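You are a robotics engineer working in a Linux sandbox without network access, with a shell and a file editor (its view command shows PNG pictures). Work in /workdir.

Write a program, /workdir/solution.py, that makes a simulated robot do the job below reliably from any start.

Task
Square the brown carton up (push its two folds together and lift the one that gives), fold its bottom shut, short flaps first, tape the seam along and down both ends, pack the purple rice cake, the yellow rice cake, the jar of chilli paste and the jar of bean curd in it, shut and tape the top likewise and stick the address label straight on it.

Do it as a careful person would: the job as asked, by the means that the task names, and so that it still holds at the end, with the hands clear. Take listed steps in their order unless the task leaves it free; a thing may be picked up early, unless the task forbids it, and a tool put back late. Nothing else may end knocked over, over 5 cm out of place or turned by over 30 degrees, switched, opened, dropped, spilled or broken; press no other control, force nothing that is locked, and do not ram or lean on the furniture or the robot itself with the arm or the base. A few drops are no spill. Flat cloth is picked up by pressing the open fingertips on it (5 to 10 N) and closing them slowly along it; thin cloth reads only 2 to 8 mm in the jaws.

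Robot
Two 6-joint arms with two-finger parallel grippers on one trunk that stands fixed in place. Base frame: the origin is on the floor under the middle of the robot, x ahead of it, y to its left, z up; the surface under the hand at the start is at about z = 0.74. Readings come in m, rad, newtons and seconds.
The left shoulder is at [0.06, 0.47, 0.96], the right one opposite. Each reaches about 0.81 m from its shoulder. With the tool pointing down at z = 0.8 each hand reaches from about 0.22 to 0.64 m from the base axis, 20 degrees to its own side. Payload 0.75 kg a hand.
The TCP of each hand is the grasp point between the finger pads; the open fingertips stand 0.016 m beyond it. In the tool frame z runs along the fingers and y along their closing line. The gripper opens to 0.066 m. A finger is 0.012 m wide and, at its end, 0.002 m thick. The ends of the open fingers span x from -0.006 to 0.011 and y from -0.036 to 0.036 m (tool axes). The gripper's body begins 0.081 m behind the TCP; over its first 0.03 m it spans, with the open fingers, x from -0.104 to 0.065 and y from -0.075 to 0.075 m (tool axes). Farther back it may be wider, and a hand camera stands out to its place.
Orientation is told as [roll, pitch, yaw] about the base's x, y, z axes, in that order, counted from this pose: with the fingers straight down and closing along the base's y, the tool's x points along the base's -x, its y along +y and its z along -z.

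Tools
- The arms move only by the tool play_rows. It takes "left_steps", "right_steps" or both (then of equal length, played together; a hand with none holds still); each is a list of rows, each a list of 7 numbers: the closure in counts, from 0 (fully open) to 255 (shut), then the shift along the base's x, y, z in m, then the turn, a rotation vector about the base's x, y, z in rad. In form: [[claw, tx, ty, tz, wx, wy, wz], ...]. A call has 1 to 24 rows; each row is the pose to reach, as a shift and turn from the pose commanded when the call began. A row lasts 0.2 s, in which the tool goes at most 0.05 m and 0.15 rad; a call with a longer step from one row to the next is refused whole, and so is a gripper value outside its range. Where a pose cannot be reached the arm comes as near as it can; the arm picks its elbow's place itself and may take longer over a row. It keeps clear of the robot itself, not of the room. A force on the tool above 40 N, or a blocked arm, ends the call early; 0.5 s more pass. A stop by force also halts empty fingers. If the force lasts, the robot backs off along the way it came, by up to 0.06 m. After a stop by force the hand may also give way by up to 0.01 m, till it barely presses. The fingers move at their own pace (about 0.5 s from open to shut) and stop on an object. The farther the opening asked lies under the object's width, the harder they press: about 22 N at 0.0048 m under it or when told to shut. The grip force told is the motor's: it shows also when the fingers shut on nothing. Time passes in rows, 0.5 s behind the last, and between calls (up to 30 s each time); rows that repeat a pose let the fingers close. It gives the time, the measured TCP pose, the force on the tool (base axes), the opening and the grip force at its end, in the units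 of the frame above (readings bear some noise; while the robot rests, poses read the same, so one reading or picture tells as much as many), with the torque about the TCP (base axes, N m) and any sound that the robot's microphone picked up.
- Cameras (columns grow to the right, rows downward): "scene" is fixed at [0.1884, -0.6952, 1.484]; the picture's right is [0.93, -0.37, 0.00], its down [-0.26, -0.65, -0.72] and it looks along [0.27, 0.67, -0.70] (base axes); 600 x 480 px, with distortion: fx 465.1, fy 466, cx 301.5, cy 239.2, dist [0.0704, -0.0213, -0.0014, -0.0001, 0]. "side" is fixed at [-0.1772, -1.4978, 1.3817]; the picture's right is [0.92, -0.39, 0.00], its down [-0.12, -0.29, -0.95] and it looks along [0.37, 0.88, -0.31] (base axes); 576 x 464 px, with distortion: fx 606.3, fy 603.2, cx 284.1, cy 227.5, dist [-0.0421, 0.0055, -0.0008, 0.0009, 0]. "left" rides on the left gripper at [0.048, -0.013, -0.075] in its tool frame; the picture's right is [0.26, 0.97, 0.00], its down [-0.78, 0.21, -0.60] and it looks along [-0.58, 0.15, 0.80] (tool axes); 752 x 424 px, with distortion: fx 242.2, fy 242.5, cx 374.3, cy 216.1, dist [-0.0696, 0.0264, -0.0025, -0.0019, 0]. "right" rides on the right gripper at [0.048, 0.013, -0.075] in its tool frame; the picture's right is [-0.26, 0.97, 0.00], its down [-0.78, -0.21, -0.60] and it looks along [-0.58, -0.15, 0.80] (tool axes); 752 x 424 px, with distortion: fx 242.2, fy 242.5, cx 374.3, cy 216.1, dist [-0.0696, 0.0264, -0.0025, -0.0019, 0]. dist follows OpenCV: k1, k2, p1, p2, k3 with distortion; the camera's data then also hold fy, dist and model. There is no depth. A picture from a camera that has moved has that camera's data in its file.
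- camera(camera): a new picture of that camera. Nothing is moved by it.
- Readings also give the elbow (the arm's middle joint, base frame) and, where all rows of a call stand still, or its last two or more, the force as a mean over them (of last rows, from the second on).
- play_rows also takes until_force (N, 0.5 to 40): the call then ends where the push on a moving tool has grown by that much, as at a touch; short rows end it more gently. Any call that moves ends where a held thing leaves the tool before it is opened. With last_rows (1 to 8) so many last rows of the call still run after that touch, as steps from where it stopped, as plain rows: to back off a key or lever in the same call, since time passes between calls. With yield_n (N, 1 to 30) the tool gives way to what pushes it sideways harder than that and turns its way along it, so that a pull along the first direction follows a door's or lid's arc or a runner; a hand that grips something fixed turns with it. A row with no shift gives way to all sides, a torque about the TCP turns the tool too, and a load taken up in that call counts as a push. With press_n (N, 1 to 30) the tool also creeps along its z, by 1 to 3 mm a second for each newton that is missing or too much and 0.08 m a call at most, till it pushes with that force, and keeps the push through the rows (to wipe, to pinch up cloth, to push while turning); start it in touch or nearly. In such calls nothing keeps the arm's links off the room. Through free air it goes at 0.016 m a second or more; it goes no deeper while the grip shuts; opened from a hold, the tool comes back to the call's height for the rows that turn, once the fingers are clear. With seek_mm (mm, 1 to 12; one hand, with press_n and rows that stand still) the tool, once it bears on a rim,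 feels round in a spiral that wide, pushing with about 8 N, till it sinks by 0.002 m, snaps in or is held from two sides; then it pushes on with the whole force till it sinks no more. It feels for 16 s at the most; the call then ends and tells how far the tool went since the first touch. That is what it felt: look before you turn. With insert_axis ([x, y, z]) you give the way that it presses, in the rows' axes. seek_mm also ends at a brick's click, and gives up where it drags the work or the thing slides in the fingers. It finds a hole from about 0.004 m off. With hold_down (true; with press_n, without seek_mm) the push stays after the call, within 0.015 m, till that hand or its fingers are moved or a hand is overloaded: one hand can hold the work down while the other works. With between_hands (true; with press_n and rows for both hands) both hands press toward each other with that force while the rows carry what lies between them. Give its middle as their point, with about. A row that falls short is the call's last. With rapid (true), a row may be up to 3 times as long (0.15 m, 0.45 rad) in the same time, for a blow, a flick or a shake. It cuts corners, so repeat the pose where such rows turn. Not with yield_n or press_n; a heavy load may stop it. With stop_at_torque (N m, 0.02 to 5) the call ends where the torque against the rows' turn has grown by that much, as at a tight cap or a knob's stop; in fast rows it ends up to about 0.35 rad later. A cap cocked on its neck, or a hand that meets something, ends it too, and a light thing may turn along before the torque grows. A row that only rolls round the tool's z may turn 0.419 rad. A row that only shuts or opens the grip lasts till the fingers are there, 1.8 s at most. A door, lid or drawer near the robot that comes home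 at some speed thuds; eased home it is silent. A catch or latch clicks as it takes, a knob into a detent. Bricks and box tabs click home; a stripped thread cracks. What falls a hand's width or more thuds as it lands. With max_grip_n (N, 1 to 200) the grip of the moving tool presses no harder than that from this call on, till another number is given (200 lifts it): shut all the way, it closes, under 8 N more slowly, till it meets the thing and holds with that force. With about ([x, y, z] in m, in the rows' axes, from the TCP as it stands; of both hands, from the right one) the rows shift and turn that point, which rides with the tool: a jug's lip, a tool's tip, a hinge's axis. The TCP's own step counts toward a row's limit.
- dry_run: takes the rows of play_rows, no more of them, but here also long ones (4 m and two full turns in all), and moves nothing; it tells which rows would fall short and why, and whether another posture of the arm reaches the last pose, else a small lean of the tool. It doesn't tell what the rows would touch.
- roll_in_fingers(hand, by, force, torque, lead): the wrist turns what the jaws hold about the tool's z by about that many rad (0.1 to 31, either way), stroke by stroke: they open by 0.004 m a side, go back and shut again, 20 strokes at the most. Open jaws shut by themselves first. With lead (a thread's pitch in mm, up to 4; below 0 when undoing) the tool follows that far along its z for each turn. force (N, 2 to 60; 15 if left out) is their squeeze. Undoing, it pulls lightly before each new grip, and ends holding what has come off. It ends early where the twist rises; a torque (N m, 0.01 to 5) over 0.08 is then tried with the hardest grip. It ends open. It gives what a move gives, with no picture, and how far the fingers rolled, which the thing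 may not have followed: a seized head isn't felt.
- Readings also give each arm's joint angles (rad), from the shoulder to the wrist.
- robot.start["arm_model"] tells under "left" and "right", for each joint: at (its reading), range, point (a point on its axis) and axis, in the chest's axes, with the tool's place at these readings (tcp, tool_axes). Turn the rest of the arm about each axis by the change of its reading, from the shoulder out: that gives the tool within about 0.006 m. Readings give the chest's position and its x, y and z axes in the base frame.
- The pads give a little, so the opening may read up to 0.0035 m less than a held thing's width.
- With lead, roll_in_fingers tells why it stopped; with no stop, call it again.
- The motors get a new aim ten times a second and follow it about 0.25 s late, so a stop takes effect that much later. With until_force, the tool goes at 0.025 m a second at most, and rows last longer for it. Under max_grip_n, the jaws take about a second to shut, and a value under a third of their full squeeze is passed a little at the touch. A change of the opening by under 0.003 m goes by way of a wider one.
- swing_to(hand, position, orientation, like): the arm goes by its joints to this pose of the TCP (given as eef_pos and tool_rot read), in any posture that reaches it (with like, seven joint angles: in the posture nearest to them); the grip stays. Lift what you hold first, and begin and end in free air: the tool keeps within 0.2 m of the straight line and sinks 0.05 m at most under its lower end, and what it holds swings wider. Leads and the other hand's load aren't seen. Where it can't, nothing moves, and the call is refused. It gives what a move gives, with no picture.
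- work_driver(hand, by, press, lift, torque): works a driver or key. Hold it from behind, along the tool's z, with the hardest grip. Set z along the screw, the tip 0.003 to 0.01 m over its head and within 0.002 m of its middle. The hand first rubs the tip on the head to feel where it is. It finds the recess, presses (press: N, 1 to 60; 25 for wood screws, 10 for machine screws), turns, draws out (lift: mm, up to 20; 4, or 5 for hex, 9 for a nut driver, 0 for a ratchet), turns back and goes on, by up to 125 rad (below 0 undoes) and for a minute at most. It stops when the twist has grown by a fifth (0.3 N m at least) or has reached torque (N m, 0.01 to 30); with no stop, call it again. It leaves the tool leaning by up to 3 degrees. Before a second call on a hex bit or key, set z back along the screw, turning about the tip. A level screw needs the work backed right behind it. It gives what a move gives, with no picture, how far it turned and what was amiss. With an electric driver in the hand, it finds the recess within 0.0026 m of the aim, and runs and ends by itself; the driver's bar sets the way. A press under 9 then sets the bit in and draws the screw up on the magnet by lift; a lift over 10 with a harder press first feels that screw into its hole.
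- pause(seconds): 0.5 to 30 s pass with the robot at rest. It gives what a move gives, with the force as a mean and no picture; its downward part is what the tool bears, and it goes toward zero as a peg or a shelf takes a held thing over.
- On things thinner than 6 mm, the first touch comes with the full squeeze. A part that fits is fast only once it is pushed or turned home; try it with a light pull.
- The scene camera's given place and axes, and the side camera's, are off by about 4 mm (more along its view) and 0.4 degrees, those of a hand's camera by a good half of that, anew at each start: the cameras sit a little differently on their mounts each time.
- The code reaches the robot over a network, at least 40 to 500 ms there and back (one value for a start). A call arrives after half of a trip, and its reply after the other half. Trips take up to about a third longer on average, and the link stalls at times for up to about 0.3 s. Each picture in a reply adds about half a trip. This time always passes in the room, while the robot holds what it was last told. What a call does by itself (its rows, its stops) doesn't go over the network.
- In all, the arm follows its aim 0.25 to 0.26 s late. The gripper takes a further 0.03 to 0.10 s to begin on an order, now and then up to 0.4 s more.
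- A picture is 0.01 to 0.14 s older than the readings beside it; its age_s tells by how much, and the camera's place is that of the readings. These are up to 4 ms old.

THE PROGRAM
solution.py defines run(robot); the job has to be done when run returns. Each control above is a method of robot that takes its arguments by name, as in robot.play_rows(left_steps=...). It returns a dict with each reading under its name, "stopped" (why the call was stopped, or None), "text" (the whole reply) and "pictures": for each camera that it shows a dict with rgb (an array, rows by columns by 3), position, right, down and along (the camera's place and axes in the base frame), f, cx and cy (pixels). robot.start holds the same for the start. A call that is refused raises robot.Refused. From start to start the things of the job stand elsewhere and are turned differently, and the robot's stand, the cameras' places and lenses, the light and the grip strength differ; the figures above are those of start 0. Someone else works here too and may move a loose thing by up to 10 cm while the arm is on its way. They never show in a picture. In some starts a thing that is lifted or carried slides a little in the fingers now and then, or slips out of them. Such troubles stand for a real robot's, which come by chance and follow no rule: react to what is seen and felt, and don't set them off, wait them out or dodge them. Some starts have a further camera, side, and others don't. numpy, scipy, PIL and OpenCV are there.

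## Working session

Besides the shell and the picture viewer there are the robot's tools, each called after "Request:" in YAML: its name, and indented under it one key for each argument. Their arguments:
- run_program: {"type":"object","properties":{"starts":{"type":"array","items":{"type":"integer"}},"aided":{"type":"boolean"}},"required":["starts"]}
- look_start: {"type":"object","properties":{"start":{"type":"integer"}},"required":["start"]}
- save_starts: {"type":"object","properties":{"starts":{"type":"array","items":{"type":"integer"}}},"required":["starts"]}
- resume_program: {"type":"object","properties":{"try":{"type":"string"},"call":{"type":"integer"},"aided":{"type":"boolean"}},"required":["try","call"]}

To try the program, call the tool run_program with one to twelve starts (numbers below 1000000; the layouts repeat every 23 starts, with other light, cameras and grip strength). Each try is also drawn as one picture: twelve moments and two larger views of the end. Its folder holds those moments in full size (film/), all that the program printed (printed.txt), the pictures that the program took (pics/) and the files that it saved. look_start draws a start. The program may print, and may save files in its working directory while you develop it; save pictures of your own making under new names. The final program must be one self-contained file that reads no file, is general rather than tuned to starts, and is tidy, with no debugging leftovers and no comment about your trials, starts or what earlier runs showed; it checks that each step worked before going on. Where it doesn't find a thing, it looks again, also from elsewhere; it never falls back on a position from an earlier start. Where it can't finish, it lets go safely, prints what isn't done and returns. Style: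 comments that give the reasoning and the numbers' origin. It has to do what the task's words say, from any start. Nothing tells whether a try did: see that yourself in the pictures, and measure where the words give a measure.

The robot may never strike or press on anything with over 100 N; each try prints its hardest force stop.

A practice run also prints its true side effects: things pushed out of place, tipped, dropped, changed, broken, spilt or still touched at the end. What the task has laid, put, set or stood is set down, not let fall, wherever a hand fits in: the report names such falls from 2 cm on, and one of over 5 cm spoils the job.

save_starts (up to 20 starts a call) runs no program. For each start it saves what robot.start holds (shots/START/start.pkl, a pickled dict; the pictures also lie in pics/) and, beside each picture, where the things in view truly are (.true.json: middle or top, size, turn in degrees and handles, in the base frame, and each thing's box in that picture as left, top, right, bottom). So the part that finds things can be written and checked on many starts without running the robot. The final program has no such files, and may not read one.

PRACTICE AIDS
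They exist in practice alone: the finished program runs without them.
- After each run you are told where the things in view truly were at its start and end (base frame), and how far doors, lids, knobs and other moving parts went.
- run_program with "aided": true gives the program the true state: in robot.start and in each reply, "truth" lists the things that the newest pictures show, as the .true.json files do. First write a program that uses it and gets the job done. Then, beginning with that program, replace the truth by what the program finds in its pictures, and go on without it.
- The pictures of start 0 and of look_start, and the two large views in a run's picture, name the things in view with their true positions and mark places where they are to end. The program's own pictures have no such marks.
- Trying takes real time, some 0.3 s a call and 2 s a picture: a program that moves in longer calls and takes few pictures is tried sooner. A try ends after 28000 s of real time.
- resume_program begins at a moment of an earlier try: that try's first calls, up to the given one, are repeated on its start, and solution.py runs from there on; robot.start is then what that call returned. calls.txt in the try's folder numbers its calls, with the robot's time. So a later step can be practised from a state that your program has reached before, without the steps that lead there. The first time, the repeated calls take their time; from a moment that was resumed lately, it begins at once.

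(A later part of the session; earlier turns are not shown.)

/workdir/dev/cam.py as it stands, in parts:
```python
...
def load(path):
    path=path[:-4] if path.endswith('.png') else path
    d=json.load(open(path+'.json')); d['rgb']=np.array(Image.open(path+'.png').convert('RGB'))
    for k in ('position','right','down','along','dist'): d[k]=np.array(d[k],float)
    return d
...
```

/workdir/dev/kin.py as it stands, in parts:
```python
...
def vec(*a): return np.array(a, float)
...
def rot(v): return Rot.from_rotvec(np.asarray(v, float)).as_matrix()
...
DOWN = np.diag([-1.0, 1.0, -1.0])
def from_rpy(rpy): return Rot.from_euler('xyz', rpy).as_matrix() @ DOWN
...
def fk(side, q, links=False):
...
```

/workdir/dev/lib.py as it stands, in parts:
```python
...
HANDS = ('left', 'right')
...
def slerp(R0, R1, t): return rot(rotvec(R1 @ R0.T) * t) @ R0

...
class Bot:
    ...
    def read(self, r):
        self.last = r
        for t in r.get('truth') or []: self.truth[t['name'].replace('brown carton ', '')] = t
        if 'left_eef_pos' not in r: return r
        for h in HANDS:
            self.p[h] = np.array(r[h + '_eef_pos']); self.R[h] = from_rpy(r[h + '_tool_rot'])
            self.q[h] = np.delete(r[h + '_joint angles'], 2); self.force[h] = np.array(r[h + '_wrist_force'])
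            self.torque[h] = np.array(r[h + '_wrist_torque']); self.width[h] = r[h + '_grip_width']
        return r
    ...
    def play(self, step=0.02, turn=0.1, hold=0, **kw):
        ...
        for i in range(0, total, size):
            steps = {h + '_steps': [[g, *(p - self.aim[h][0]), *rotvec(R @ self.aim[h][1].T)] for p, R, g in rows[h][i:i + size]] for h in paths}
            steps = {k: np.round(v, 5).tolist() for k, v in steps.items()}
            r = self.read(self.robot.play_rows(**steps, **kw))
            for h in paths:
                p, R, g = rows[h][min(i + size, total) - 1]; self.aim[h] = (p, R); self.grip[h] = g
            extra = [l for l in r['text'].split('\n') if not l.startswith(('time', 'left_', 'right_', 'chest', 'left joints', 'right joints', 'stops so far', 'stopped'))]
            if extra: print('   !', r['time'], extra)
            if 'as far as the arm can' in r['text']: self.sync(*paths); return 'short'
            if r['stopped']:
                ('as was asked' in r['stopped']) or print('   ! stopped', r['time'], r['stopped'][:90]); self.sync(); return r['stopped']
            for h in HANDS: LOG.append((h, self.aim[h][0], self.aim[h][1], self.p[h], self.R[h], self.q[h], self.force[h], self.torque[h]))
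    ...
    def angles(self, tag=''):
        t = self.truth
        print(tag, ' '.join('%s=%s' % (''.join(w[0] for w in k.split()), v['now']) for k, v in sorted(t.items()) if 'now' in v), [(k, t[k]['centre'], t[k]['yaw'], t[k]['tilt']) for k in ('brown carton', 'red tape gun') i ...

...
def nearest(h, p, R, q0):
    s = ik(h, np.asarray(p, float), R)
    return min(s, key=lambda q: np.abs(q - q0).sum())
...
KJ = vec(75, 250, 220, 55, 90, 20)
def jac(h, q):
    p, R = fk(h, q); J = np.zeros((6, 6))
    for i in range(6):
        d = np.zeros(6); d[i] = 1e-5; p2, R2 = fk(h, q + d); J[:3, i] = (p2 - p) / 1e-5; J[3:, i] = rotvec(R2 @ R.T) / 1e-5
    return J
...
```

```bash
cd /workdir; python3 - <<'E'
import sys; sys.path.insert(0,'/workdir/dev')
from lib import *
import pickle,glob,cv2
im=np.full((440,990,3),255,np.uint8)
for f,col in zip(sorted(glob.glob('runs/02[01]*/free.pkl')),((255,0,0),(0,0,255))):
 O=pickle.load(open(f,'rb'))
 for hh in HANDS:
  o=[x for x in O if x[0]==hh]; V=np.array([x[2]-x[1] for x in o]); E=np.array([x[2]-x[3] for x in o]); out=[]
  for i in range(6):
    m=np.abs(V[:,i])>0.04; A=np.c_[np.sign(V[m,i]),np.ones(m.sum())]; c=np.linalg.lstsq(A,E[m,i],rcond=None)[0]
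    out.append('%.1f%+.1f(%.1f)'%(c[0]*1e3,c[1]*1e3,1e3*np.std(E[m,i]-A@c)))
    ox,oy=165+330*(i%3),110+220*(i//3); cv2.line(im,(ox-150,oy),(ox+150,oy),(180,)*3); cv2.line(im,(ox,oy-100),(ox,oy+100),(180,)*3)
    for v,e in zip(V[:,i],E[:,i]): cv2.circle(im,(int(ox+np.clip(v,-.3,.3)*500),int(oy-e*3000)),2,col if hh=='left' else (col[0],180,col[2]),-1)
  print(f[5:16],hh,*out, np.abs([x[3]-x[4] for x in o]).max(0), np.std([x[5] for x in o],0))
cv2.imwrite('/workdir/pics/t.png',im)
E
```

```text
020_start16 left 2.9-0.7(4.2) 11.0+0.6(6.0) 10.2-9.1(8.8) 4.1-0.8(8.2) 4.1+1.5(5.9) 4.1+1.0(8.3) [0.002 0.002 0.002 0.002 0.003 0.004] [1.963 2.175 0.928]
020_start16 right 2.9+3.6(3.3) 9.1-5.1(14.8) 5.6+15.1(17.9) 4.5-11.7(5.6) 0.6-12.7(9.6) 8.1+6.0(11.5) [0.002 0.003 0.005 0.002 0.003 0.004] [3.192 2.226 1.181]
020_start2/ left 4.5+1.7(2.9) 10.4+2.5(4.9) 12.1-12.5(7.6) 3.9-4.6(8.2) 6.8+4.2(4.5) 4.5+5.9(8.0) [0.002 0.002 0.003 0.004 0.002 0.006] [2.116 2.21  1.093]
020_start2/ right 2.8-2.9(2.2) 11.6-6.1(6.5) 10.6-6.8(5.4) 4.7+8.4(5.6) 4.3+2.5(5.3) 3.4-1.2(5.9) [0.002 0.003 0.003 0.002 0.003 0.003] [3.505 2.299 1.012]
```

View /workdir/pics/t.png

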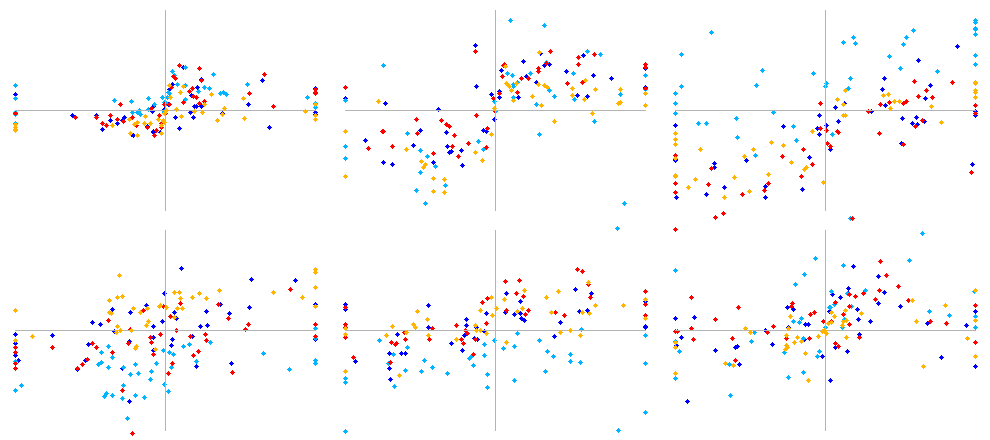

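```bash
cd /workdir; python3 - <<'E'
import sys; sys.path.insert(0,'/workdir/dev')
from lib import *
import pickle,glob,cv2
from scipy.optimize import least_squares
for f in sorted(glob.glob('runs/02[01]*/free.pkl')):
 O=pickle.load(open(f,'rb'))
 for hh in HANDS:
  o=[x for x in O if x[0]==hh]
  def res(x):
    out=[]; prev=None
    for h,q0,qa,qm,qr,F in o:
        p,R=fk(h,qa); qc=nearest(h,p+x[:3],R@rot(x[3:6]),qa)
        # play-operator friction along the straight Cartesian path
        if prev is None: q=q0.copy(); pp,Rp=fk(h,q0)
        else: q=prev[0].copy(); pp,Rp=prev[1]
        for t in (0.25,0.5,0.75,0.9,1):
            c=nearest(h,pp+(p-pp)*t+x[:3],slerp(Rp,R,t)@rot(x[3:6]),q)+np.r_[0,x[12:14],0,0,0]
            q=np.clip(q,c-np.abs(x[6:12]),c+np.abs(x[6:12]))
        out.append(q-qm); prev=(qm,(p,R))
    return np.concatenate(out)*1e3
  s=least_squares(res,np.r_[np.zeros(6),np.full(6,0.008),0,0],loss='soft_l1',f_scale=2,max_nfev=15,x_scale=0.01)
  print(f[5:16],hh,np.round(s.x*1e3,1),'rms',np.std(s.fun.reshape(-1,6),0))
E
```

```text
020_start16 left [ -0.7  -0.4   7.3  10.4 -17.1   0.5   3.5  10.9  10.6   4.6   3.8   5.2  17.4   9.3] rms [3.032 5.137 5.588 3.01  4.545 3.648]
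020_start16 right [  1.7   1.9  13.6 -24.6 -18.8  -1.1   3.6  12.   10.5   4.5  -2.9   6.4  18.7  12.4] rms [2.781 5.452 6.184 3.869 4.236 3.028]
020_start2/ left [ -0.6   0.2   6.3  13.3 -14.6   0.7   5.7  10.2  11.    4.3   5.2   5.2  15.2   9.4] rms [1.456 3.544 4.041 4.346 3.178 3.958]
020_start2/ right [  0.4  -0.6   5.1  -0.6 -16.4   0.1   3.7  11.7   9.9   3.5   3.    4.3  18.6   6.2] rms [1.87  4.794 4.119 3.6   3.959 2.797]
```

```bash
cd /workdir; grep -h "as much as was asked" runs/006_start16/printed.txt runs/01[0-3]*/printed.txt | head -3 | cut -c1-900; python3 - <<'E'
import pickle
s=pickle.load(open('/workdir/shots/16/start.pkl','rb')); print(s.keys()); print(s['text'][:1500])
for k in (0,1,2,3,4,5):
    s=pickle.load(open('/workdir/shots/%d/start.pkl'%k,'rb')); print(s['left_eef_pos'],s['left_tool_rot'],s['right_eef_pos'],s['right_tool_rot'])
E
```

```text
   ! stopped 8.1 stopped in row 10 (left hand): the force on the tool changed by as much as was asked; the commanded pose now lies on the row's line, as far along as the tool got
['time: 8.1', 'left_eef_pos: [0.4131, 0.1322, 0.7561]'] stopped in row 10 (left hand): the force on the tool changed by as much as was asked; the commanded pose now lies on the row's line, as far along as the tool got
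   ! stopped 9.9 stopped in row 6 (right hand): the force on the tool changed by as much as was asked; the commanded pose now lies on the row's line, as far along as the tool got
dict_keys(['stopped', 'text', 'time', 'left_eef_pos', 'left_tool_rot', 'left_wrist_force', 'left_wrist_torque', 'left_grip_width', 'left_grip_force', 'left_joint angles', 'left_elbow', 'right_eef_pos', 'right_tool_rot', 'right_wrist_force', 'right_wrist_torque', 'right_grip_width', 'right_grip_force', 'right_joint angles', 'right_elbow', 'chest position', 'chest axes', 'pictures', 'arm_model'])
time: 0.0
left_eef_pos: [0.3804, 0.27, 1.0657]
left_tool_rot: [0.01, 0.016, -0.003]
left_wrist_force: [0.1, 0.0, 0.0]
left_wrist_torque: [-0.04, 0.02, -0.01]
left_grip_width: 0.066
left_grip_force: 0.1
left_joint angles: [0.559, 0.075, 0.0, 1.461, 0.0, 1.627, 0.555]
left_elbow: [0.1276, 0.4296, 1.2548]
right_eef_pos: [0.3492, -0.0341, 0.9616]
right_tool_rot: [-0.019, 0.014, 0.007]
right_wrist_force: [-0.1, 1.0, 0.3]
right_wrist_torque: [-0.02, -0.01, -0.06]
right_grip_width: 0.066
right_grip_force: 0.0
right_joint angles: [0.984, 0.646, 0.0, 0.934, 0.002, 1.587, 0.976]
right_elbow: [0.1828, -0.2801, 1.1656]
chest position: [0.0002, 0.0, 0.9599]
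chest axes: [[1.0, -0.0002, 0.0], [0.0002, 1.0, 0.0], [0.0, 0.0, 1.0]]
[0.4278, 0.3385, 1.0355] [0.008, 0.019, 0.0] [0.2757, -0.0837, 1.077] [-0.021, 0.012, 0.005]
[0.3661, 0.3307, 1.0726] [0.009, 0.017, -0.002] [0.344, -0.0741, 1.007] [-0.019, 0.012, 0.005]
[0.3372, 0.249, 1.0936] [0.014, 0.016, 0.0] [0.3943, -0.4694, 1.0341] [-0.002, 0.019, -0.004]
[0.4534, 0.2746, 0.9866] [0.011, 0.021, -0.002] [0.3435, -0.077, 0.9625] [-0.019, 0.011, 0.003]
[0.3414, 0.3741, 1.0428] [0.007, 0.018, -0.002] [0.3497, -0.0337, 0.9866] [-0.019, 0.014, 0.009]
[0.3332, 0.2532, 1.0493] [0.012, 0.014, -0.002] [0.2771, -0.081, 1.0627] [-0.019, 0.01, 0.005]
```

```bash
cd /workdir; cat > dev/fitarm.py <<'E'
import sys; sys.path.insert(0,'/workdir/dev')
from lib import *
import pickle,glob,cv2
from scipy.optimize import least_squares
def levers(h,q):
    """d z / d q of the TCP, the wrist, the elbow and a point on the tool's -x"""
    def zs(q):
        p,R,e,w=fk(h,q,True); return vec(p[2]-w[2],w[2]-e[2],e[2],-R[2,0])
    z0=zs(q); return np.array([(zs(q+1e-5*d)-z0)/1e-5 for d in np.eye(6)])
for f,st in zip(sorted(glob.glob('runs/02[01]*/free.pkl')),(16,2)):
 O=pickle.load(open(f,'rb')); S=pickle.load(open('shots/%d/start.pkl'%st,'rb'))
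 for hh in HANDS:
  o=[x for x in O if x[0]==hh]; R0=from_rpy(S[hh+'_tool_rot']); dR=R0.T@DOWN
  E=[];G=[];V=[];Ji=[]
  for k,(h,q0,qa,qm,qr,F) in enumerate(o):
      p,R=fk(h,qa); qc=nearest(h,p,R@dR,qa)
      pp,Rp=fk(h,o[k-1][2] if k else q0); qb=nearest(h,p+(pp-p)*0.35,slerp(R,Rp,0.35)@dR,qa)
      E.append(qm-qc); G.append(levers(h,qm)); V.append(qc-qb); Ji.append(np.linalg.inv(jac(h,qm))[:,:3])
  E,G,V,Ji=map(np.array,(E,G,V,Ji))
  def res(x):
      sag=-(G@x[3:7])/KJ
      fr=(x[7:13]+x[13]*np.abs(sag))*np.sign(V)
      return ((Ji@x[:3]+sag-fr-E)*1e3*(np.abs(V)>0.008)).ravel()
  s=least_squares(res,np.r_[0,0,0.008,3,5,5,0,np.full(6,0.005),0.1],loss='soft_l1',f_scale=2,x_scale='jac')
  print(f[5:16],hh,np.round(s.x[:3]*1e3,1),s.x[3:7],np.round(s.x[7:13]*1e3,1),round(s.x[13],2),'rms',np.std(s.fun.reshape(-1,6),0))
E
python3 dev/fitarm.py
```

```text
020_start16 left [ 0.1 -0.4  6.8] [ 2.222  8.219 12.795 -0.005] [ 3.7 10.3  8.5  4.   3.4  5.7] 0.14 rms [2.703 4.031 5.357 1.864 4.414 3.799]
020_start16 right [ 0.9 -0.2 10.8] [ 2.096  1.365 26.384  0.327] [3.2 8.8 9.7 2.6 2.1 3.3] 0.24 rms [2.844 4.291 6.328 2.666 3.563 3.947]
020_start2/ left [ 0.3 -0.2  6.7] [ 1.988  9.506  8.839 -0.002] [ 5.5 -0.7  2.   3.3  4.2  6.1] 0.82 rms [1.331 2.376 3.659 3.268 2.916 3.583]
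020_start2/ right [ 0.6 -0.   6.1] [ 3.104  7.208 18.85  -0.045] [3.6 7.  7.2 2.9 2.1 5.1] 0.31 rms [1.777 2.817 4.65  2.384 3.576 3.183]
```

```bash
mkdir -p /workdir/src; cd /workdir; cat > src/core.py <<'E'
import cv2
import numpy as np
from scipy.optimize import least_squares
from scipy.spatial.transform import Rotation

# ---------------------------------------------------------------- geometry

X, Y, Z = np.eye(3)
DOWN = np.diag([-1.0, 1.0, -1.0])       # the tool's axes at roll = pitch = yaw = 0


def vec(*values):
    return np.array(values, float)


def unit(v):
    return np.asarray(v, float) / np.linalg.norm(v)


def cos_sin(degrees):
    return np.cos(np.radians(degrees)), np.sin(np.radians(degrees))


def rot(v):
    return Rotation.from_rotvec(v).as_matrix()


def turn(axis, degrees):
    return rot(unit(axis) * np.radians(degrees))


def rotvec(R):
    return Rotation.from_matrix(R).as_rotvec()


def slerp(R0, R1, t):
    return rot(rotvec(R1 @ R0.T) * t) @ R0


def heading(v):
    return np.degrees(np.arctan2(v[1], v[0]))


def wrap(degrees, period=360):
    return (degrees + period / 2) % period - period / 2


def frame(z, x):
    """Tool axes with the fingers along z and the tool's x as near to x as may be."""
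    z = unit(z)
    x = unit(x - z * (x @ z))
    return np.column_stack([x, np.cross(z, x), z])


def lean(toward, degrees):
    """The direction that is tilted from straight down toward a level direction."""
    c, s = cos_sin(degrees)
    return toward * s - Z * c


class Failed(Exception):
    """A step did not work and its retries are used up."""


# ---------------------------------------------------------------- the arms

# Link lengths and joint ranges as robot.start["arm_model"] gives them, without its idle third joint.
UPPER_ARM, FOREARM, HAND = vec(0.05955, 0, 0.3), 0.3, 0.1998
JOINT_LOW = vec(-3.054, -1.815, 0.035, -3.054, -1.833, -3.054)
JOINT_HIGH = vec(3.054, 1.222, 3.107, 3.054, 2.199, 3.054)
# Each joint is a spring (N m/rad) with a dead band from friction (rad), and sags under the weight
# (N) of the hand, the forearm and the upper arm: fitted to the joint readings under known loads.
STIFFNESS = vec(78, 265, 227, 55, 95, 20)
DEAD_BAND = vec(0.0038, 0.0105, 0.0095, 0.0035, 0.0033, 0.005)
LINK_WEIGHTS = vec(2.2, 8.0, 13.0)
FINGERTIP = vec(0, 0, 0.016)            # tool frame
FULL_OPENING = 0.066


class Way:
    """Where a hand is to be: the tool point `point` at `at`, pushing with the force `push`."""

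    def __init__(self, at, R, point=(0, 0, 0), push=(0, 0, 0), gap=None):
        self.R, self.point, self.push, self.gap = R, vec(*point), vec(*push), gap
        self.p = at - R @ self.point

    @property
    def at(self):
        return self.p + self.R @ self.point

    def moved(self, by=0, push=None, gap=None):
        return Way(self.at + by, self.R, self.point, self.push if push is None else push, gap)

    def toward(self, other, t):
        """The way point at the fraction t; the tool turns about the other's tool point."""
        start = self.p + self.R @ other.point
        return Way(start + (other.at - start) * t, slerp(self.R, other.R, t), other.point,
                   self.push + (other.push - self.push) * t, other.gap)


class Arm:
    """One arm's readings, its kinematics and what it must be told to stand at a way point."""

    def __init__(self, name, start):
        self.name = name
        self.side = 1.0 if name == "left" else -1.0
        self.shoulder = vec(0.06, 0.47 * self.side, 0.96)
        self.load = (0.0, np.zeros(3))          # weight of what is held, and its tool point
        self.bias = np.zeros(6)                 # what the spring model misses, learnt on the way
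        self.read(start)
        self.gap = FULL_OPENING
        self.rebase()
        # At rest the arm already hangs below its command by the sag.
        self.command = self.fk(self.q + self.sag(self.q, self.goal))[:2]
        self.slack = np.zeros(6)

    def read(self, reply):
        self.p = vec(*reply[self.name + "_eef_pos"])
        self.R = Rotation.from_euler("xyz", reply[self.name + "_tool_rot"]).as_matrix() @ DOWN
        self.force = vec(*reply[self.name + "_wrist_force"])
        self.torque = vec(*reply[self.name + "_wrist_torque"])
        self.width = reply[self.name + "_grip_width"]
        joints = np.delete(reply[self.name + "_joint angles"], 2)
        self.q = self.nearest(self.p, self.R, joints, margin=-0.1)
        if self.q is None or np.abs(self.q - joints).max() > 0.05:
            self.q = joints

    def rebase(self):
        """After a force stop the measured pose is the commanded one."""
        self.command = (self.p, self.R)
        self.goal, self.q_goal = Way(self.p, self.R), self.q
        self.slack = np.clip(-self.sag(self.q, self.goal), -DEAD_BAND, DEAD_BAND)

    def point(self, local):
        return self.p + self.R @ local

    def here(self, point=(0, 0, 0), push=(0, 0, 0)):
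        return Way(self.point(vec(*point)), self.R, point, push)

    def fk(self, q):
        """TCP, tool axes, the joints' places and the joints' axes."""
        s = -self.side
        R0 = rot(Z * s * q[0])
        R1 = R0 @ rot(Y * q[1])
        R2 = R1 @ rot(Y * q[2])
        R3 = R2 @ rot(Z * s * q[3])
        R = R3 @ rot(Y * q[4]) @ rot(Z * s * q[5])
        elbow = self.shoulder + R1 @ UPPER_ARM
        wrist = elbow + R2[:, 2] * FOREARM
        places = np.array([self.shoulder, self.shoulder, elbow, wrist, wrist, wrist])
        axes = np.array([Z * s, R0[:, 1], R0[:, 1], R2[:, 2] * s, R3[:, 1], R[:, 2] * s])
        return wrist + R[:, 2] * HAND, R, places, axes

    def ik(self, p, R, margin=0.0):
        """The postures (elbow up, wrist bent either way) that reach the pose."""
        s = -self.side
        w = p - R[:, 2] * HAND - self.shoulder
        upper, offset = np.linalg.norm(UPPER_ARM), np.arctan2(UPPER_ARM[0], UPPER_ARM[2])
        c = (w @ w - upper ** 2 - FOREARM ** 2) / (2 * upper * FOREARM)
        if abs(c) > 1:
            return []
        bend, swing = np.arccos(c), np.arctan2(w[1], w[0])
        q1 = np.arctan2(np.hypot(w[0], w[1]), w[2]) - offset - np.arctan2(
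            FOREARM * np.sin(bend), upper + FOREARM * c)
        M = (rot(Z * swing) @ rot(Y * (q1 + bend + offset))).T @ R
        postures = [vec(s * swing, q1, bend + offset, s * np.arctan2(k * M[1, 2], k * M[0, 2]),
                        k * np.arccos(np.clip(M[2, 2], -1, 1)), s * np.arctan2(k * M[2, 1], -k * M[2, 0]))
                    for k in (1, -1)]
        return [q for q in postures if np.all(q > JOINT_LOW + margin) and np.all(q < JOINT_HIGH - margin)]

    def nearest(self, p, R, like, margin=0.0):
        return min(self.ik(p, R, margin), key=lambda q: np.abs(q - like).sum(), default=None)

    def sag(self, q, way):
        """How far the joints give under the arm's weight, the load and the push."""
        p, R, places, axes = self.fk(q)

        def torques(force, at):
            return np.einsum("ij,ij->i", np.cross(axes, at - places), force[None])

        hand, fore, upper = LINK_WEIGHTS
        moment = torques(Z * hand, p) + torques(way.push, p + R @ way.point)
        moment += torques(Z * self.load[0], p + R @ self.load[1])
        moment[:3] += torques(Z * (fore - hand), places[3])[:3]
        moment[:2] += torques(Z * (upper - fore), places[2])[:2]
        return moment / STIFFNESS

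    def plan(self, ways):
        """For each way point its posture, the friction's state and the pose to command."""
        q, slack, plan = self.q_goal, self.slack, []
        for way in ways:
            new = self.nearest(way.p, way.R, q)
            # Near a straight wrist joints 4 and 6 may swing against each other; elsewhere a jump
            # means that a joint has run out of its range.
            if new is None or np.abs(new - q).max() > (0.7 if abs(q[4]) > 0.3 else 2.0):
                raise Failed("the %s hand cannot reach %s" % (self.name, np.round(way.p, 3)))
            slack = np.clip(slack + 4 * (new - q), -DEAD_BAND, DEAD_BAND)
            q = new
            plan.append((way, q, slack, self.fk(q + slack + self.bias + self.sag(q, way))[:2]))
        return plan


class Robot:
    """Moves both arms through way points, with the joints' give and friction allowed for."""

    def __init__(self, robot):
        self.robot = robot
        self.left, self.right = Arm("left", robot.start), Arm("right", robot.start)
        self.arms = (self.left, self.right)

    def read(self, reply):
        for arm in self.arms:
            arm.read(reply)

    def move(self, paths, step=0.03, swing=0.1, hold=0, **options):
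        """Play {arm: way point or list of them}, at most `step` m and `swing` rad a row.

        Returns False where the robot stopped the move."""
        paths = {arm: [path] if isinstance(path, Way) else path for arm, path in paths.items()}
        ways = {arm: [arm.goal] for arm in paths}
        for targets in zip(*paths.values()):
            pairs = [(ways[arm][-1], target) for arm, target in zip(paths, targets)]
            count = int(np.ceil(max(max(np.linalg.norm(b.p - a.p) / step, np.linalg.norm(rotvec(b.R @ a.R.T)) / swing,
                                        np.linalg.norm(b.push - a.push) / 5, 1) for a, b in pairs)))
            for arm, (a, b) in zip(paths, pairs):
                ways[arm] += [a.toward(b, k / count) for k in range(1, count + 1)]
        plans = {arm: arm.plan(ways[arm][1:] + ways[arm][-1:] * hold) for arm in paths}
        rows = self.split_long_rows(plans)
        calls = -(-len(rows) // 24)
        for part in np.array_split(np.arange(len(rows)), calls):
            steps = {arm.name + "_steps": [] for arm in paths}
            for k in part:
                for arm, (way, _, _, (p, R)) in zip(paths, rows[k]):
                    arm.gap = arm.gap if way.gap is None else way.gap
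                    steps[arm.name + "_steps"].append([float(value) for value in (
                        255 * (1 - arm.gap / FULL_OPENING), *(p - arm.command[0]), *rotvec(R @ arm.command[1].T))])
            reply = self.robot.play_rows(**steps, **options)
            self.read(reply)
            for arm, row in zip(paths, rows[part[-1]]):
                arm.goal, arm.q_goal, arm.slack, arm.command = row
            if reply["stopped"] or "as far as the arm can" in reply["text"]:
                for arm in self.arms if reply["stopped"] else paths:
                    arm.rebase()
                self.report(reply)
                return False
        return True

    def report(self, reply):
        pass

    @staticmethod
    def split_long_rows(plans):
        """Rows for all arms, with further ones put in where the commands lie too far apart."""
        rows, before = [], [arm.command for arm in plans]
        for row in zip(*plans.values()):
            count = int(np.ceil(max(max(np.linalg.norm(p - p0) / 0.048, np.linalg.norm(rotvec(R @ R0.T)) / 0.145, 1)
                                    for (p0, R0), (_, _, _, (p, R)) in zip(before, row))))
            for t in np.arange(1, count + 1) / count:
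                rows.append([(*state, (p0 + (p - p0) * t, slerp(R0, R, t)))
                             for (p0, R0), (*state, (p, R)) in zip(before, row)])
            before = [entry[3] for entry in row]
        return rows

    def go(self, paths, within=None, **options):
        """A move through free air; with `within` (m) it is corrected until it is that near."""
        if not self.move(paths, **options):
            raise Failed("a hand met something on its way")
        for _ in range(3 if within else 0):
            off = [arm for arm in paths if np.linalg.norm(arm.point(arm.goal.point) - arm.goal.at) > within]
            if not off:
                break
            for arm in off:
                error = arm.q_goal - arm.q
                if abs(arm.q[4]) < 0.3:
                    error[[3, 5]] = 0
                # A joint that stopped short needs a longer lead; one that overshot leads the other way.
                short = error * arm.slack > 0
                arm.bias = np.clip(arm.bias + error * np.where(short, 1.0, 0.5), -0.02, 0.02)
                arm.q_goal = arm.q_goal - error
            self.move({arm: arm.goal for arm in off})

    def grip(self, arm, gap, **options):
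        self.move({arm: arm.goal.moved(gap=gap)}, hold=2, **options)

    def go_by_joints(self, arm, way, posture=None):
        """A wide move through free air with all joints turning evenly, clear of their stops."""
        end = arm.nearest(way.p, way.R, arm.q if posture is None else posture)
        if end is None:
            raise Failed("the %s hand cannot reach %s" % (arm.name, np.round(way.p, 3)))
        count = int(np.abs(end - arm.q_goal).max() / 0.15) + 1
        between = [Way(*arm.fk(arm.q_goal + (end - arm.q_goal) * k / count)[:2], gap=way.gap) for k in range(1, count)]
        self.go({arm: between + [way]}, step=0.04, swing=0.13)
E
cat > dev/dbg.py <<'E'
"""development helpers: Robot with truth and printing"""
import sys; sys.path.insert(0,'/workdir/src')
from core import *
import pickle, os
np.set_printoptions(precision=3, suppress=True, linewidth=200)
class Dev(Robot):
    def __init__(self, robot):
        self.truth={}; self.t=0
        resumed='left_eef_pos' not in robot.start or robot.start['time']>0
        if 'left_eef_pos' not in robot.start:
            robot.start=dict(robot.pause(seconds=0.5))
        Robot.__init__(self, robot); self.take(robot.start); self.t=robot.start['time']
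        if resumed: self.restore()
        else: self.states={}
    def take(self,r):
        for t in r.get('truth') or []: self.truth[t['name'].replace('brown carton ','')]=t
    def read(self,r): Robot.read(self,r); self.t=r['time']; self.text=r['text']
    def report(self,r): print('   !',r['time'],(r['stopped'] or 'short')[:70])
    def look(self,*cams):
        self.truth={}
        for cam in cams:
            r=self.robot.camera(camera=cam); self.take(r)
        return r['pictures'][cam]
    def state(self,tag=''):
        print(tag,'t=%.1f'%self.t,' | '.join('%s p%s e%s F%s w%.1f'%(a.name[0],a.point(a.goal.point),np.round((a.point(a.goal.point)-a.goal.at)*1e3).astype(int),np.round(a.force).astype(int),a.width*1e3) for a in self.arms))
    def angles(self,tag=''):
        t=self.truth
        print(tag,' '.join('%s=%.0f'%(''.join(w[0] for w in k.split()),v['now']) for k,v in sorted(t.items()) if 'now' in v),[(t[k]['centre'],t[k]['yaw'],t[k]['tilt']) for k in ('brown carton','red tape gun') if k in t])
    def mark(self,name,**extra):
        """save the program's state so that a resumed run can go on from the last call"""
        print('MARK',name,'t=%.1f'%self.t)
        self.states[name]=(self.t,[dict(a.__dict__) for a in self.arms],extra); pickle.dump(self.states,open('states.pkl','wb'))
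    def restore(self):
        run,name=open('/workdir/dev/resume.txt').read().split()[:2]
        self.states=pickle.load(open('/workdir/%s/states.pkl'%run,'rb')); t,arms,self.extra=self.states[name]
        for a,d in zip(self.arms,arms): a.__dict__.update(d)
E
cat > dev/res.sh <<'E'
#!/bin/bash
# res.sh RUNNUMBER MARK -> writes resume.txt, prints the call to resume from
d=$(cd /workdir; ls -d runs/$1_* | head -1); echo "$d $2" > /workdir/dev/resume.txt
python3 - <<P
import sys,pickle; sys.path.insert(0,'/workdir/src')
t=pickle.load(open('/workdir/$d/states.pkl','rb'))['$2'][0]
c=[l.split() for l in open('/workdir/$d/calls.txt') if l[0].isdigit()]
c=[l for l in c if l[3]!='camera']
print('$d', min(c,key=lambda l:abs(float(l[1])-t))[:4], t)
P
E
chmod +x dev/res.sh
cat > solution.py <<'E'
import sys; sys.path.insert(0,'/workdir/dev')
from dbg import *
def run(robot):
    b=Dev(robot); rng=np.random.default_rng(0); E=[]; E2=[]
    for k in range(24):
        w={}
        for a in b.arms:
            while True:
                if k%4==0: p=vec(rng.uniform(0.3,0.5),a.side*rng.uniform(0.14,0.4),rng.uniform(0.92,1.1)); R=rot(rng.normal(0,0.3,3))@DOWN
                else: p=a.goal.p+rng.normal(0,0.025,3); R=rot(rng.normal(0,0.08,3))@a.goal.R
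                if p[2]>0.9 and p[0]<0.52 and a.side*p[1]>0.12 and any(np.abs(q-a.q).max()<1.2 and q[4]>0.4 for q in a.ik(p,R,0.1)): break
            w[a]=Way(p,R)
        b.go(w); E.append([a.p-a.goal.p for a in b.arms])
        if k>=12: t=b.t; b.go(w,within=0.0015); E2.append([a.p-a.goal.p for a in b.arms]); print(round(b.t-t,1),end=' ')
    for e in (E[:12],E[12:],E2): print('\n',np.mean(e,0).ravel()*1e3,np.std(e,0).ravel()*1e3,np.abs(e).max())
    print([a.bias*1e3 for a in b.arms])
E
```

```text
(no output)
```

Request:
run_program:
  starts: [16]
  aided: true

```text
start 16: the program ran to its end; ended at 64 s after 60 calls; force stops 0; side effects: none; picture: runs/021_start16/film.png
truly, at the start (base frame, m): brown carton middle [0.41, -0.015, 0.742], turned -90.0 degrees; purple rice cake middle [0.335, 0.185, 0.758], turned -87.0 degrees; brown carton inside top [0.36, -0.015, 0.828], turned -90.0 degrees; yellow rice cake middle [0.302, 0.298, 0.758], turned -35.0 degrees; jar of chilli paste middle [0.42, 0.278, 0.769], turned 174.0 degrees; jar of bean curd middle [0.616, 0.156, 0.769], turned 180.0 degrees; address label middle [0.515, 0.285, 0.815], turned -90.0 degrees; brown carton left bottom flap middle [0.315, 0.02, 0.749], turned to 0.0 degrees (shut 90.0, open 0.0); brown carton front bottom flap middle [0.311, -0.015, 0.742], turned to 0.0 degrees (shut 90.0, open 0.0); brown carton left wall middle [0.41, 0.02, 0.749], turned to 2.0 degrees (shut 90.0, open 0.0); brown carton back bottom flap middle [0.311, -0.185, 0.752], turned to 0.0 degrees (shut 90.0, open 0.0); brown carton back wall middle [0.41, -0.185, 0.752], turned to 178.0 degrees (shut 90.0, open 0.0); brown carton left top flap middle [0.505, 0.02, 0.749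], turned to 0.0 degrees (shut 90.0, open 0.0); brown carton front top flap middle [0.509, -0.015, 0.742], turned to 0.0 degrees (shut 90.0, open 0.0); brown carton right bottom flap middle [0.315, -0.22, 0.745], turned to -0.0 degrees (shut 90.0, open 0.0); brown carton right wall middle [0.41, -0.22, 0.745], turned to 2.0 degrees (shut 90.0, open 0.0)
truly, at the end (base frame, m): brown carton middle [0.41, -0.015, 0.742], turned -90.0 degrees; purple rice cake middle [0.335, 0.185, 0.758], turned -87.0 degrees; brown carton inside top [0.36, -0.015, 0.828], turned -90.0 degrees; yellow rice cake middle [0.302, 0.298, 0.758], turned -35.0 degrees; jar of chilli paste middle [0.42, 0.278, 0.769], turned 174.0 degrees; jar of bean curd middle [0.616, 0.156, 0.769], turned 180.0 degrees; address label middle [0.515, 0.285, 0.815], turned -90.0 degrees; label feeder middle [0.541, 0.285, 0.777], turned -90.0 degrees; red tape gun middle [0.424, -0.426, 0.769], turned 10.0 degrees; brown carton right top flap middle [0.505, -0.22, 0.745], turned to -0.0 degrees (shut 90.0, open 0.0); brown carton right wall middle [0.41, -0.22, 0.745], turned to 2.0 degrees (shut 90.0, open 0.0); brown carton back top flap middle [0.509, -0.185, 0.752], turned to 0.0 degrees (shut 90.0, open 0.0); brown carton back wall middle [0.41, -0.185, 0.752], turned to 178.0 degrees (shut 90.0, open 0.0); brown carton right bottom flap middle [0.315, -0.22, 0.745], turned to -0.0 degrees (shut 90.0, open 0.0); brown carton left top flap middle [0.505, 0.02, 0.749], turned to 0.0 degrees (shut 90.0, open 0.0); brown carton left wall middle [0.41, 0.02, 0.749], turned to 2.0 degrees (shut 90.0, open 0.0)
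truly, parts that move: brown carton left bottom flap turns from 90 (shut) to 0 (open) degrees: 0 at the start, 0 to 0 on the way, 0 at the end; brown carton front bottom flap turns from 90 (shut) to 0 (open) degrees: 0 at the start, 0 to 0 on the way, 0 at the end; brown carton left wall turns from 90 (shut) to 0 (open) degrees: 2 at the start, 2 to 2 on the way, 2 at the end; brown carton back bottom flap turns from 90 (shut) to 0 (open) degrees: 0 at the start, 0 to 0 on the way, 0 at the end; brown carton back wall turns from 90 (shut) to 0 (open) degrees: 178 at the start, 178 to 178 on the way, 178 at the end; brown carton left top flap turns from 90 (shut) to 0 (open) degrees: 0 at the start, 0 to 0 on the way, 0 at the end; brown carton front top flap turns from 90 (shut) to 0 (open) degrees: 0 at the start, 0 to 0 on the way, 0 at the end; brown carton right bottom flap turns from 90 (shut) to 0 (open) degrees: -0 at the start, -0 to -0 on the way, -0 at the end
0.8 3.4 2.7 3.2 1.7 3.2 1.5 1.6 2.4 3.4 2.4 3.2 
 [-0.553 -0.205 -2.554 -0.021 -0.197 -0.949] [1.133 1.135 1.263 1.159 1.255 1.248] 0.004461867734914304

 [-0.039  0.055  0.618  0.052  0.163  0.064] [1.262 1.473 1.837 1.783 1.778 2.246] 0.004716306615195842

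 [ 0.327  0.03  -0.09  -0.232  0.055 -0.278] [0.778 0.401 0.92  0.488 0.621 0.672] 0.0022247967596198404
[array([ 0.733,  2.127, -0.639, -2.765,  2.465,  2.797]), array([-0.573, -6.434,  1.706,  5.498,  2.415,  2.284])]
```

```bash
cd /workdir
cat >> src/core.py <<'E'

    def touch(self, directions, reach, stride=0.003, lag=0.004):
        """Feel forward, {arm: direction}, until each hand stays `lag` behind its way point.

        The hands end resting where they touched. Returns the arms that felt nothing."""
        free = dict(directions)
        for _ in range(int(reach / stride)):
            self.move({arm: arm.goal.moved(d * stride) for arm, d in free.items()})
            for arm, d in list(free.items()):
                behind = (arm.goal.at - arm.point(arm.goal.point)) @ d
                if behind > lag:
                    self.move({arm: arm.goal.moved(-d * behind, push=arm.goal.push + d)})
                    del free[arm]
            if not free:
                break
        return list(free)
E
cat > src/square.py <<'E'
from core import *
TABLE = 0.74
LENGTH, WIDTH, HEIGHT, FLAP, BOARD = 0.24, 0.17, 0.111, 0.086, 0.0035
CORNER = vec(-0.006, 0, 0.016)

def crack(b, L, u, rise=0.0055):
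    left, right = b.arms
    Rf = L + u * (LENGTH + WIDTH)
    RL, RR = frame(lean(u, 12), -u), frame(lean(-u, 15), u)
    b.go({left: [Way(L - u * 0.012 + Z * h, RL, CORNER, gap=0.03) for h in (0.1, 0.01)],
          right: [Way(Rf + u * 0.012 + Z * h, RR, CORNER, gap=0.03) for h in (0.1, 0.01)]})
    b.touch({left: -Z, right: -Z}, 0.03); b.state('table')
    z0 = right.point(CORNER)[2]
    b.go({right: Way(right.goal.at * vec(1, 1, 0) + Z * (z0 + rise), RR, CORNER)}, within=0.001); b.state('raised')
    b.move({left: left.goal.moved(push=-Z * 3)})
    for _ in range(15):
        b.move({left: left.goal.moved(u * 0.003), right: right.goal.moved(-u * 0.003)})
        lag = (left.goal.at - left.point(CORNER) + right.point(CORNER) - right.goal.at) @ u
        if right.force @ u > 4 and lag > 0.01: break
    b.state('closed')
    A, B = left.point(CORNER), right.point(CORNER)
    span = np.linalg.norm(A - B); print('span', span, B[2] - z0)
    for F, h in ((7, 0), (9, 0.02), (14, 0.035), (19, 0.045)):
        b.move({left: Way(A, RL, CORNER, u * F - Z * 4), right: Way(B + Z * h - u * h * h / 0.5, RR, CORNER, -u * F)}, step=0.01)
        b.state(F); print(np.linalg.norm(left.point(CORNER) - right.point(CORNER)) - span)
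    return A, B

def raise_up(b, A, B, u, over=118):
    left, right = b.arms
    def tilt(theta): return frame(lean(u, np.interp(theta, [40, 85], [12, 50])), -u)
    RR = right.goal.R
    pivot = B - u * WIDTH - Z * 0.006
    def ways(theta, slide, hold=5):
        c, s = cos_sin(theta); radial, along = u * c + Z * s, Z * c - u * s
        push = -radial * hold + along * 2
        return (Way(A + u * slide, tilt(theta), CORNER, -u * (push @ u) - Z * 3),
                Way(pivot + u * slide + radial * WIDTH, RR, CORNER, push))
    for theta, slide in ((25, 0), (35, 0.01), (45, 0.04), (55, 0.08), (65, 0.10), (75, 0.10), (88, 0.10)):
        l, r = ways(theta, slide)
        b.move({left: l, right: r}, step=0.01); b.state(theta)
        if theta in (45, 65, 88): b.look('side'); b.angles()
    b.mark('up')
    b.go({left: [Way(left.goal.at - u * 0.02 + Z * 0.005, left.goal.R, CORNER), Way(left.goal.at - u * 0.11 + Z * 0.09, left.goal.R, CORNER)]})
    for theta in (98, 108, over):
        b.move({right: ways(theta, 0.10, 7)[1]}, step=0.01); b.state(theta)
    b.look('side'); b.angles('over')
    for theta in (105, 92):
        b.move({right: ways(theta, 0.10, 3)[1]}, step=0.01); b.state(theta)
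    b.go({right: Way(right.goal.at + Z * 0.03 + u * 0.02, RR, CORNER)})
    b.look('side'); b.angles('released')
E
cat > solution.py <<'E'
import sys; sys.path.insert(0,'/workdir/dev')
from dbg import *
from square import *
def run(robot):
    b=Dev(robot)
    c=b.truth['brown carton']; u=turn(Z,c['yaw'])@X
    A,B=crack(b,vec(*c['centre'][:2],0.74)-u*0.12,u); b.look('left'); b.angles(); b.mark('cracked',A=A,B=B,u=u)
    raise_up(b,A,B,u); b.mark('squared')
E
```

```text
(no output)
```

Request:
run_program:
  starts: [16]
  aided: true

```text
start 16: the program ran to its end; ended at 42 s after 43 calls; force stops 0; side effects: none; picture: runs/022_start16/film.png
truly, at the start (base frame, m): brown carton middle [0.41, -0.015, 0.742], turned -90.0 degrees; purple rice cake middle [0.335, 0.185, 0.758], turned -87.0 degrees; brown carton inside top [0.36, -0.015, 0.828], turned -90.0 degrees; yellow rice cake middle [0.302, 0.298, 0.758], turned -35.0 degrees; jar of chilli paste middle [0.42, 0.278, 0.769], turned 174.0 degrees; jar of bean curd middle [0.616, 0.156, 0.769], turned 180.0 degrees; address label middle [0.515, 0.285, 0.815], turned -90.0 degrees; brown carton left bottom flap middle [0.315, 0.02, 0.749], turned to 0.0 degrees (shut 90.0, open 0.0); brown carton front bottom flap middle [0.311, -0.015, 0.742], turned to 0.0 degrees (shut 90.0, open 0.0); brown carton left wall middle [0.41, 0.02, 0.749], turned to 2.0 degrees (shut 90.0, open 0.0); brown carton back bottom flap middle [0.311, -0.185, 0.752], turned to 0.0 degrees (shut 90.0, open 0.0); brown carton back wall middle [0.41, -0.185, 0.752], turned to 178.0 degrees (shut 90.0, open 0.0); brown carton left top flap middle [0.505, 0.02, 0.749], turned to 0.0 degrees (shut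 90.0, open 0.0); brown carton front top flap middle [0.509, -0.015, 0.742], turned to 0.0 degrees (shut 90.0, open 0.0); brown carton right bottom flap middle [0.315, -0.22, 0.745], turned to -0.0 degrees (shut 90.0, open 0.0); brown carton right wall middle [0.41, -0.22, 0.745], turned to 2.0 degrees (shut 90.0, open 0.0)
truly, at the end (base frame, m): brown carton middle [0.416, -0.114, 0.742], turned -90.0 degrees; purple rice cake middle [0.335, 0.185, 0.758], turned -87.0 degrees; brown carton inside top [0.367, -0.114, 0.828], turned -90.0 degrees; yellow rice cake middle [0.302, 0.298, 0.758], turned -35.0 degrees; jar of chilli paste middle [0.42, 0.278, 0.769], turned 174.0 degrees; jar of bean curd middle [0.616, 0.156, 0.769], turned 180.0 degrees; address label middle [0.515, 0.285, 0.815], turned -90.0 degrees; brown carton back wall middle [0.415, -0.219, 0.879], turned to 128.2 degrees (shut 90.0, open 0.0); brown carton back bottom flap middle [0.317, -0.218, 0.879], turned to 0.0 degrees (shut 90.0, open 0.0); brown carton back top flap middle [0.514, -0.22, 0.879], turned to 0.0 degrees (shut 90.0, open 0.0); brown carton right wall middle [0.415, -0.288, 0.809], turned to 51.8 degrees (shut 90.0, open 0.0); brown carton right bottom flap middle [0.32, -0.287, 0.809], turned to -0.0 degrees (shut 90.0, open 0.0); brown carton right top flap middle [0.51, -0.289, 0.809], turned to -0.0 degrees (shut 90.0, open 0.0); brown carton left wall middle [0.417, -0.045, 0.812], turned to 51.8 degrees (shut 90.0, open 0.0); brown carton left top flap middle [0.512, -0.046, 0.812], turned to 0.0 degrees (shut 90.0, open 0.0); label feeder middle [0.541, 0.285, 0.777], turned -90.0 degrees
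truly, parts that move: brown carton left bottom flap turns from 90 (shut) to 0 (open) degrees: 0 at the start, 0 to 0 on the way, 0 at the end; brown carton front bottom flap turns from 90 (shut) to 0 (open) degrees: 0 at the start, 0 to 0 on the way, 0 at the end; brown carton left wall turns from 90 (shut) to 0 (open) degrees: 2 at the start, 2 to 117.7 on the way, 51.8 at the end; brown carton back bottom flap turns from 90 (shut) to 0 (open) degrees: 0 at the start, 0 to 0 on the way, 0 at the end; brown carton back wall turns from 90 (shut) to 0 (open) degrees: 178 at the start, 62.3 to 178 on the way, 128.2 at the end; brown carton left top flap turns from 90 (shut) to 0 (open) degrees: 0 at the start, 0 to 0 on the way, 0 at the end; brown carton front top flap turns from 90 (shut) to 0 (open) degrees: 0 at the start, 0 to 0 on the way, 0 at the end; brown carton right bottom flap turns from 90 (shut) to 0 (open) degrees: -0 at the start, -0 to -0 on the way, -0 at the end
 t=20.9 l p[0.419 0.103 0.741] e[ 0 -2  0] F[2 6 5] w29.9 | r p[ 0.414 -0.296  0.772] e[1 0 0] F[ -1 -10  -2] w30.0
-0.001093360804314325
14 t=21.9 l p[0.418 0.103 0.741] e[-1 -2  0] F[ 1 11  4] w30.1 | r p[ 0.414 -0.292  0.788] e[0 3 2] F[ -2 -12  -1] w30.0
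-0.00414505402195442
19 t=22.9 l p[0.419 0.103 0.741] e[ 0 -2  0] F[ 2 17  3] w30.1 | r p[ 0.413 -0.288  0.801] e[0 5 4] F[ -1 -17   1] w30.0
-0.006230881881066075
 bw=161 ftf=0 lbf=0 ltf=0 lw=19 rbf=-0 rtf=-0 rw=19 [([0.41, -0.011, 0.742], -91.0, 0), ([0.424, -0.427, 0.769], 10.0, 0)]
MARK cracked t=22.9
25 t=24.4 l p[0.418 0.103 0.742] e[-1 -1  0] F[1 2 3] w30.1 | r p[ 0.415 -0.282  0.818] e[ 2 -1  1] F[ 0 -5 -2] w30.0
35 t=25.5 l p[0.42  0.102 0.741] e[1 7 0] F[-8 14  9] w28.9 | r p[ 0.414 -0.278  0.842] e[ 1 -2 -1] F[ 0 -6  0] w30.0
45 t=26.7 l p[0.431 0.083 0.742] e[12 18  0] F[-7 19 14] w29.4 | r p[ 0.413 -0.287  0.865] e[ 0  0 -1] F[ 0 -4 -2] w30.0
 bbf=0 bw=150 ftf=0 lbf=0 ltf=0 lw=30 rbf=-0 rtf=-0 rw=30 [([0.421, -0.033, 0.752], -91.0, 5)]
55 t=28.4 l p[0.44  0.042 0.743] e[21 17  2] F[-4 15 11] w29.5 | r p[ 0.412 -0.302  0.885] e[-2  3  0] F[ 0 -2  0] w30.0
65 t=29.4 l p[0.428 0.012 0.745] e[9 7 3] F[ 0 10 12] w29.9 | r p[ 0.411 -0.299  0.898] e[-3  0 -2] F[ 0 -3 -1] w30.0
 bbf=0 bw=117 ftf=0 lbf=0 ltf=0 lw=63 rbf=-0 rtf=-0 rw=63 [([0.421, -0.105, 0.743], -91.0, 1)]
75 t=30.8 l p[0.427 0.011 0.745] e[8 7 4] F[0 8 9] w29.9 | r p[ 0.414 -0.273  0.909] e[ 0 -2 -1] F[-2 -4  4] w30.0
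88 t=32.1 l p[0.426 0.011 0.745] e[7 7 4] F[-2 11 13] w30.1 | r p[ 0.414 -0.233  0.917] e[1 0 2] F[-2 -3  8] w30.0
 bbf=0 btf=0 bw=92 lbf=0 ltf=0 lw=88 rbf=-0 rtf=-0 rw=88 [([0.421, -0.107, 0.745], -91.0, 2)]
MARK up t=32.1
98 t=35.2 l p[0.418 0.117 0.826] e[-1  3 -5] F[ 3 -1 -2] w30.0 | r p[ 0.414 -0.201  0.917] e[1 3 3] F[-2 -2 11] w30.1
108 t=36.4 l p[0.417 0.117 0.826] e[-2  3 -5] F[ 2  0 -3] w30.0 | r p[ 0.414 -0.17   0.912] e[1 4 4] F[-1  0 11] w29.9
118 t=37.6 l p[0.417 0.117 0.826] e[-2  3 -5] F[ 2  0 -2] w30.0 | r p[ 0.415 -0.143  0.901] e[2 4 5] F[-1  2  9] w29.8
over bbf=0 btf=0 bw=62 lbf=0 ltf=0 lw=118 rbf=-0 rtf=-0 rw=118 [([0.42, -0.106, 0.742], -91.0, 0)]
105 t=39.1 l p[0.417 0.117 0.826] e[-2  3 -5] F[ 2 -2 -2] w30.0 | r p[ 0.411 -0.179  0.911] e[-2  4  2] F[3 2 3] w29.8
92 t=40.5 l p[0.417 0.117 0.826] e[-2  3 -5] F[ 2 -1 -2] w30.0 | r p[ 0.411 -0.219  0.918] e[-2  2  2] F[4 2 4] w29.7
released bbf=0 btf=0 bw=127 ltf=0 lw=53 rbf=-0 rtf=-0 rw=53 [([0.416, -0.114, 0.742], -90.0, 0)]
MARK squared t=41.5
```

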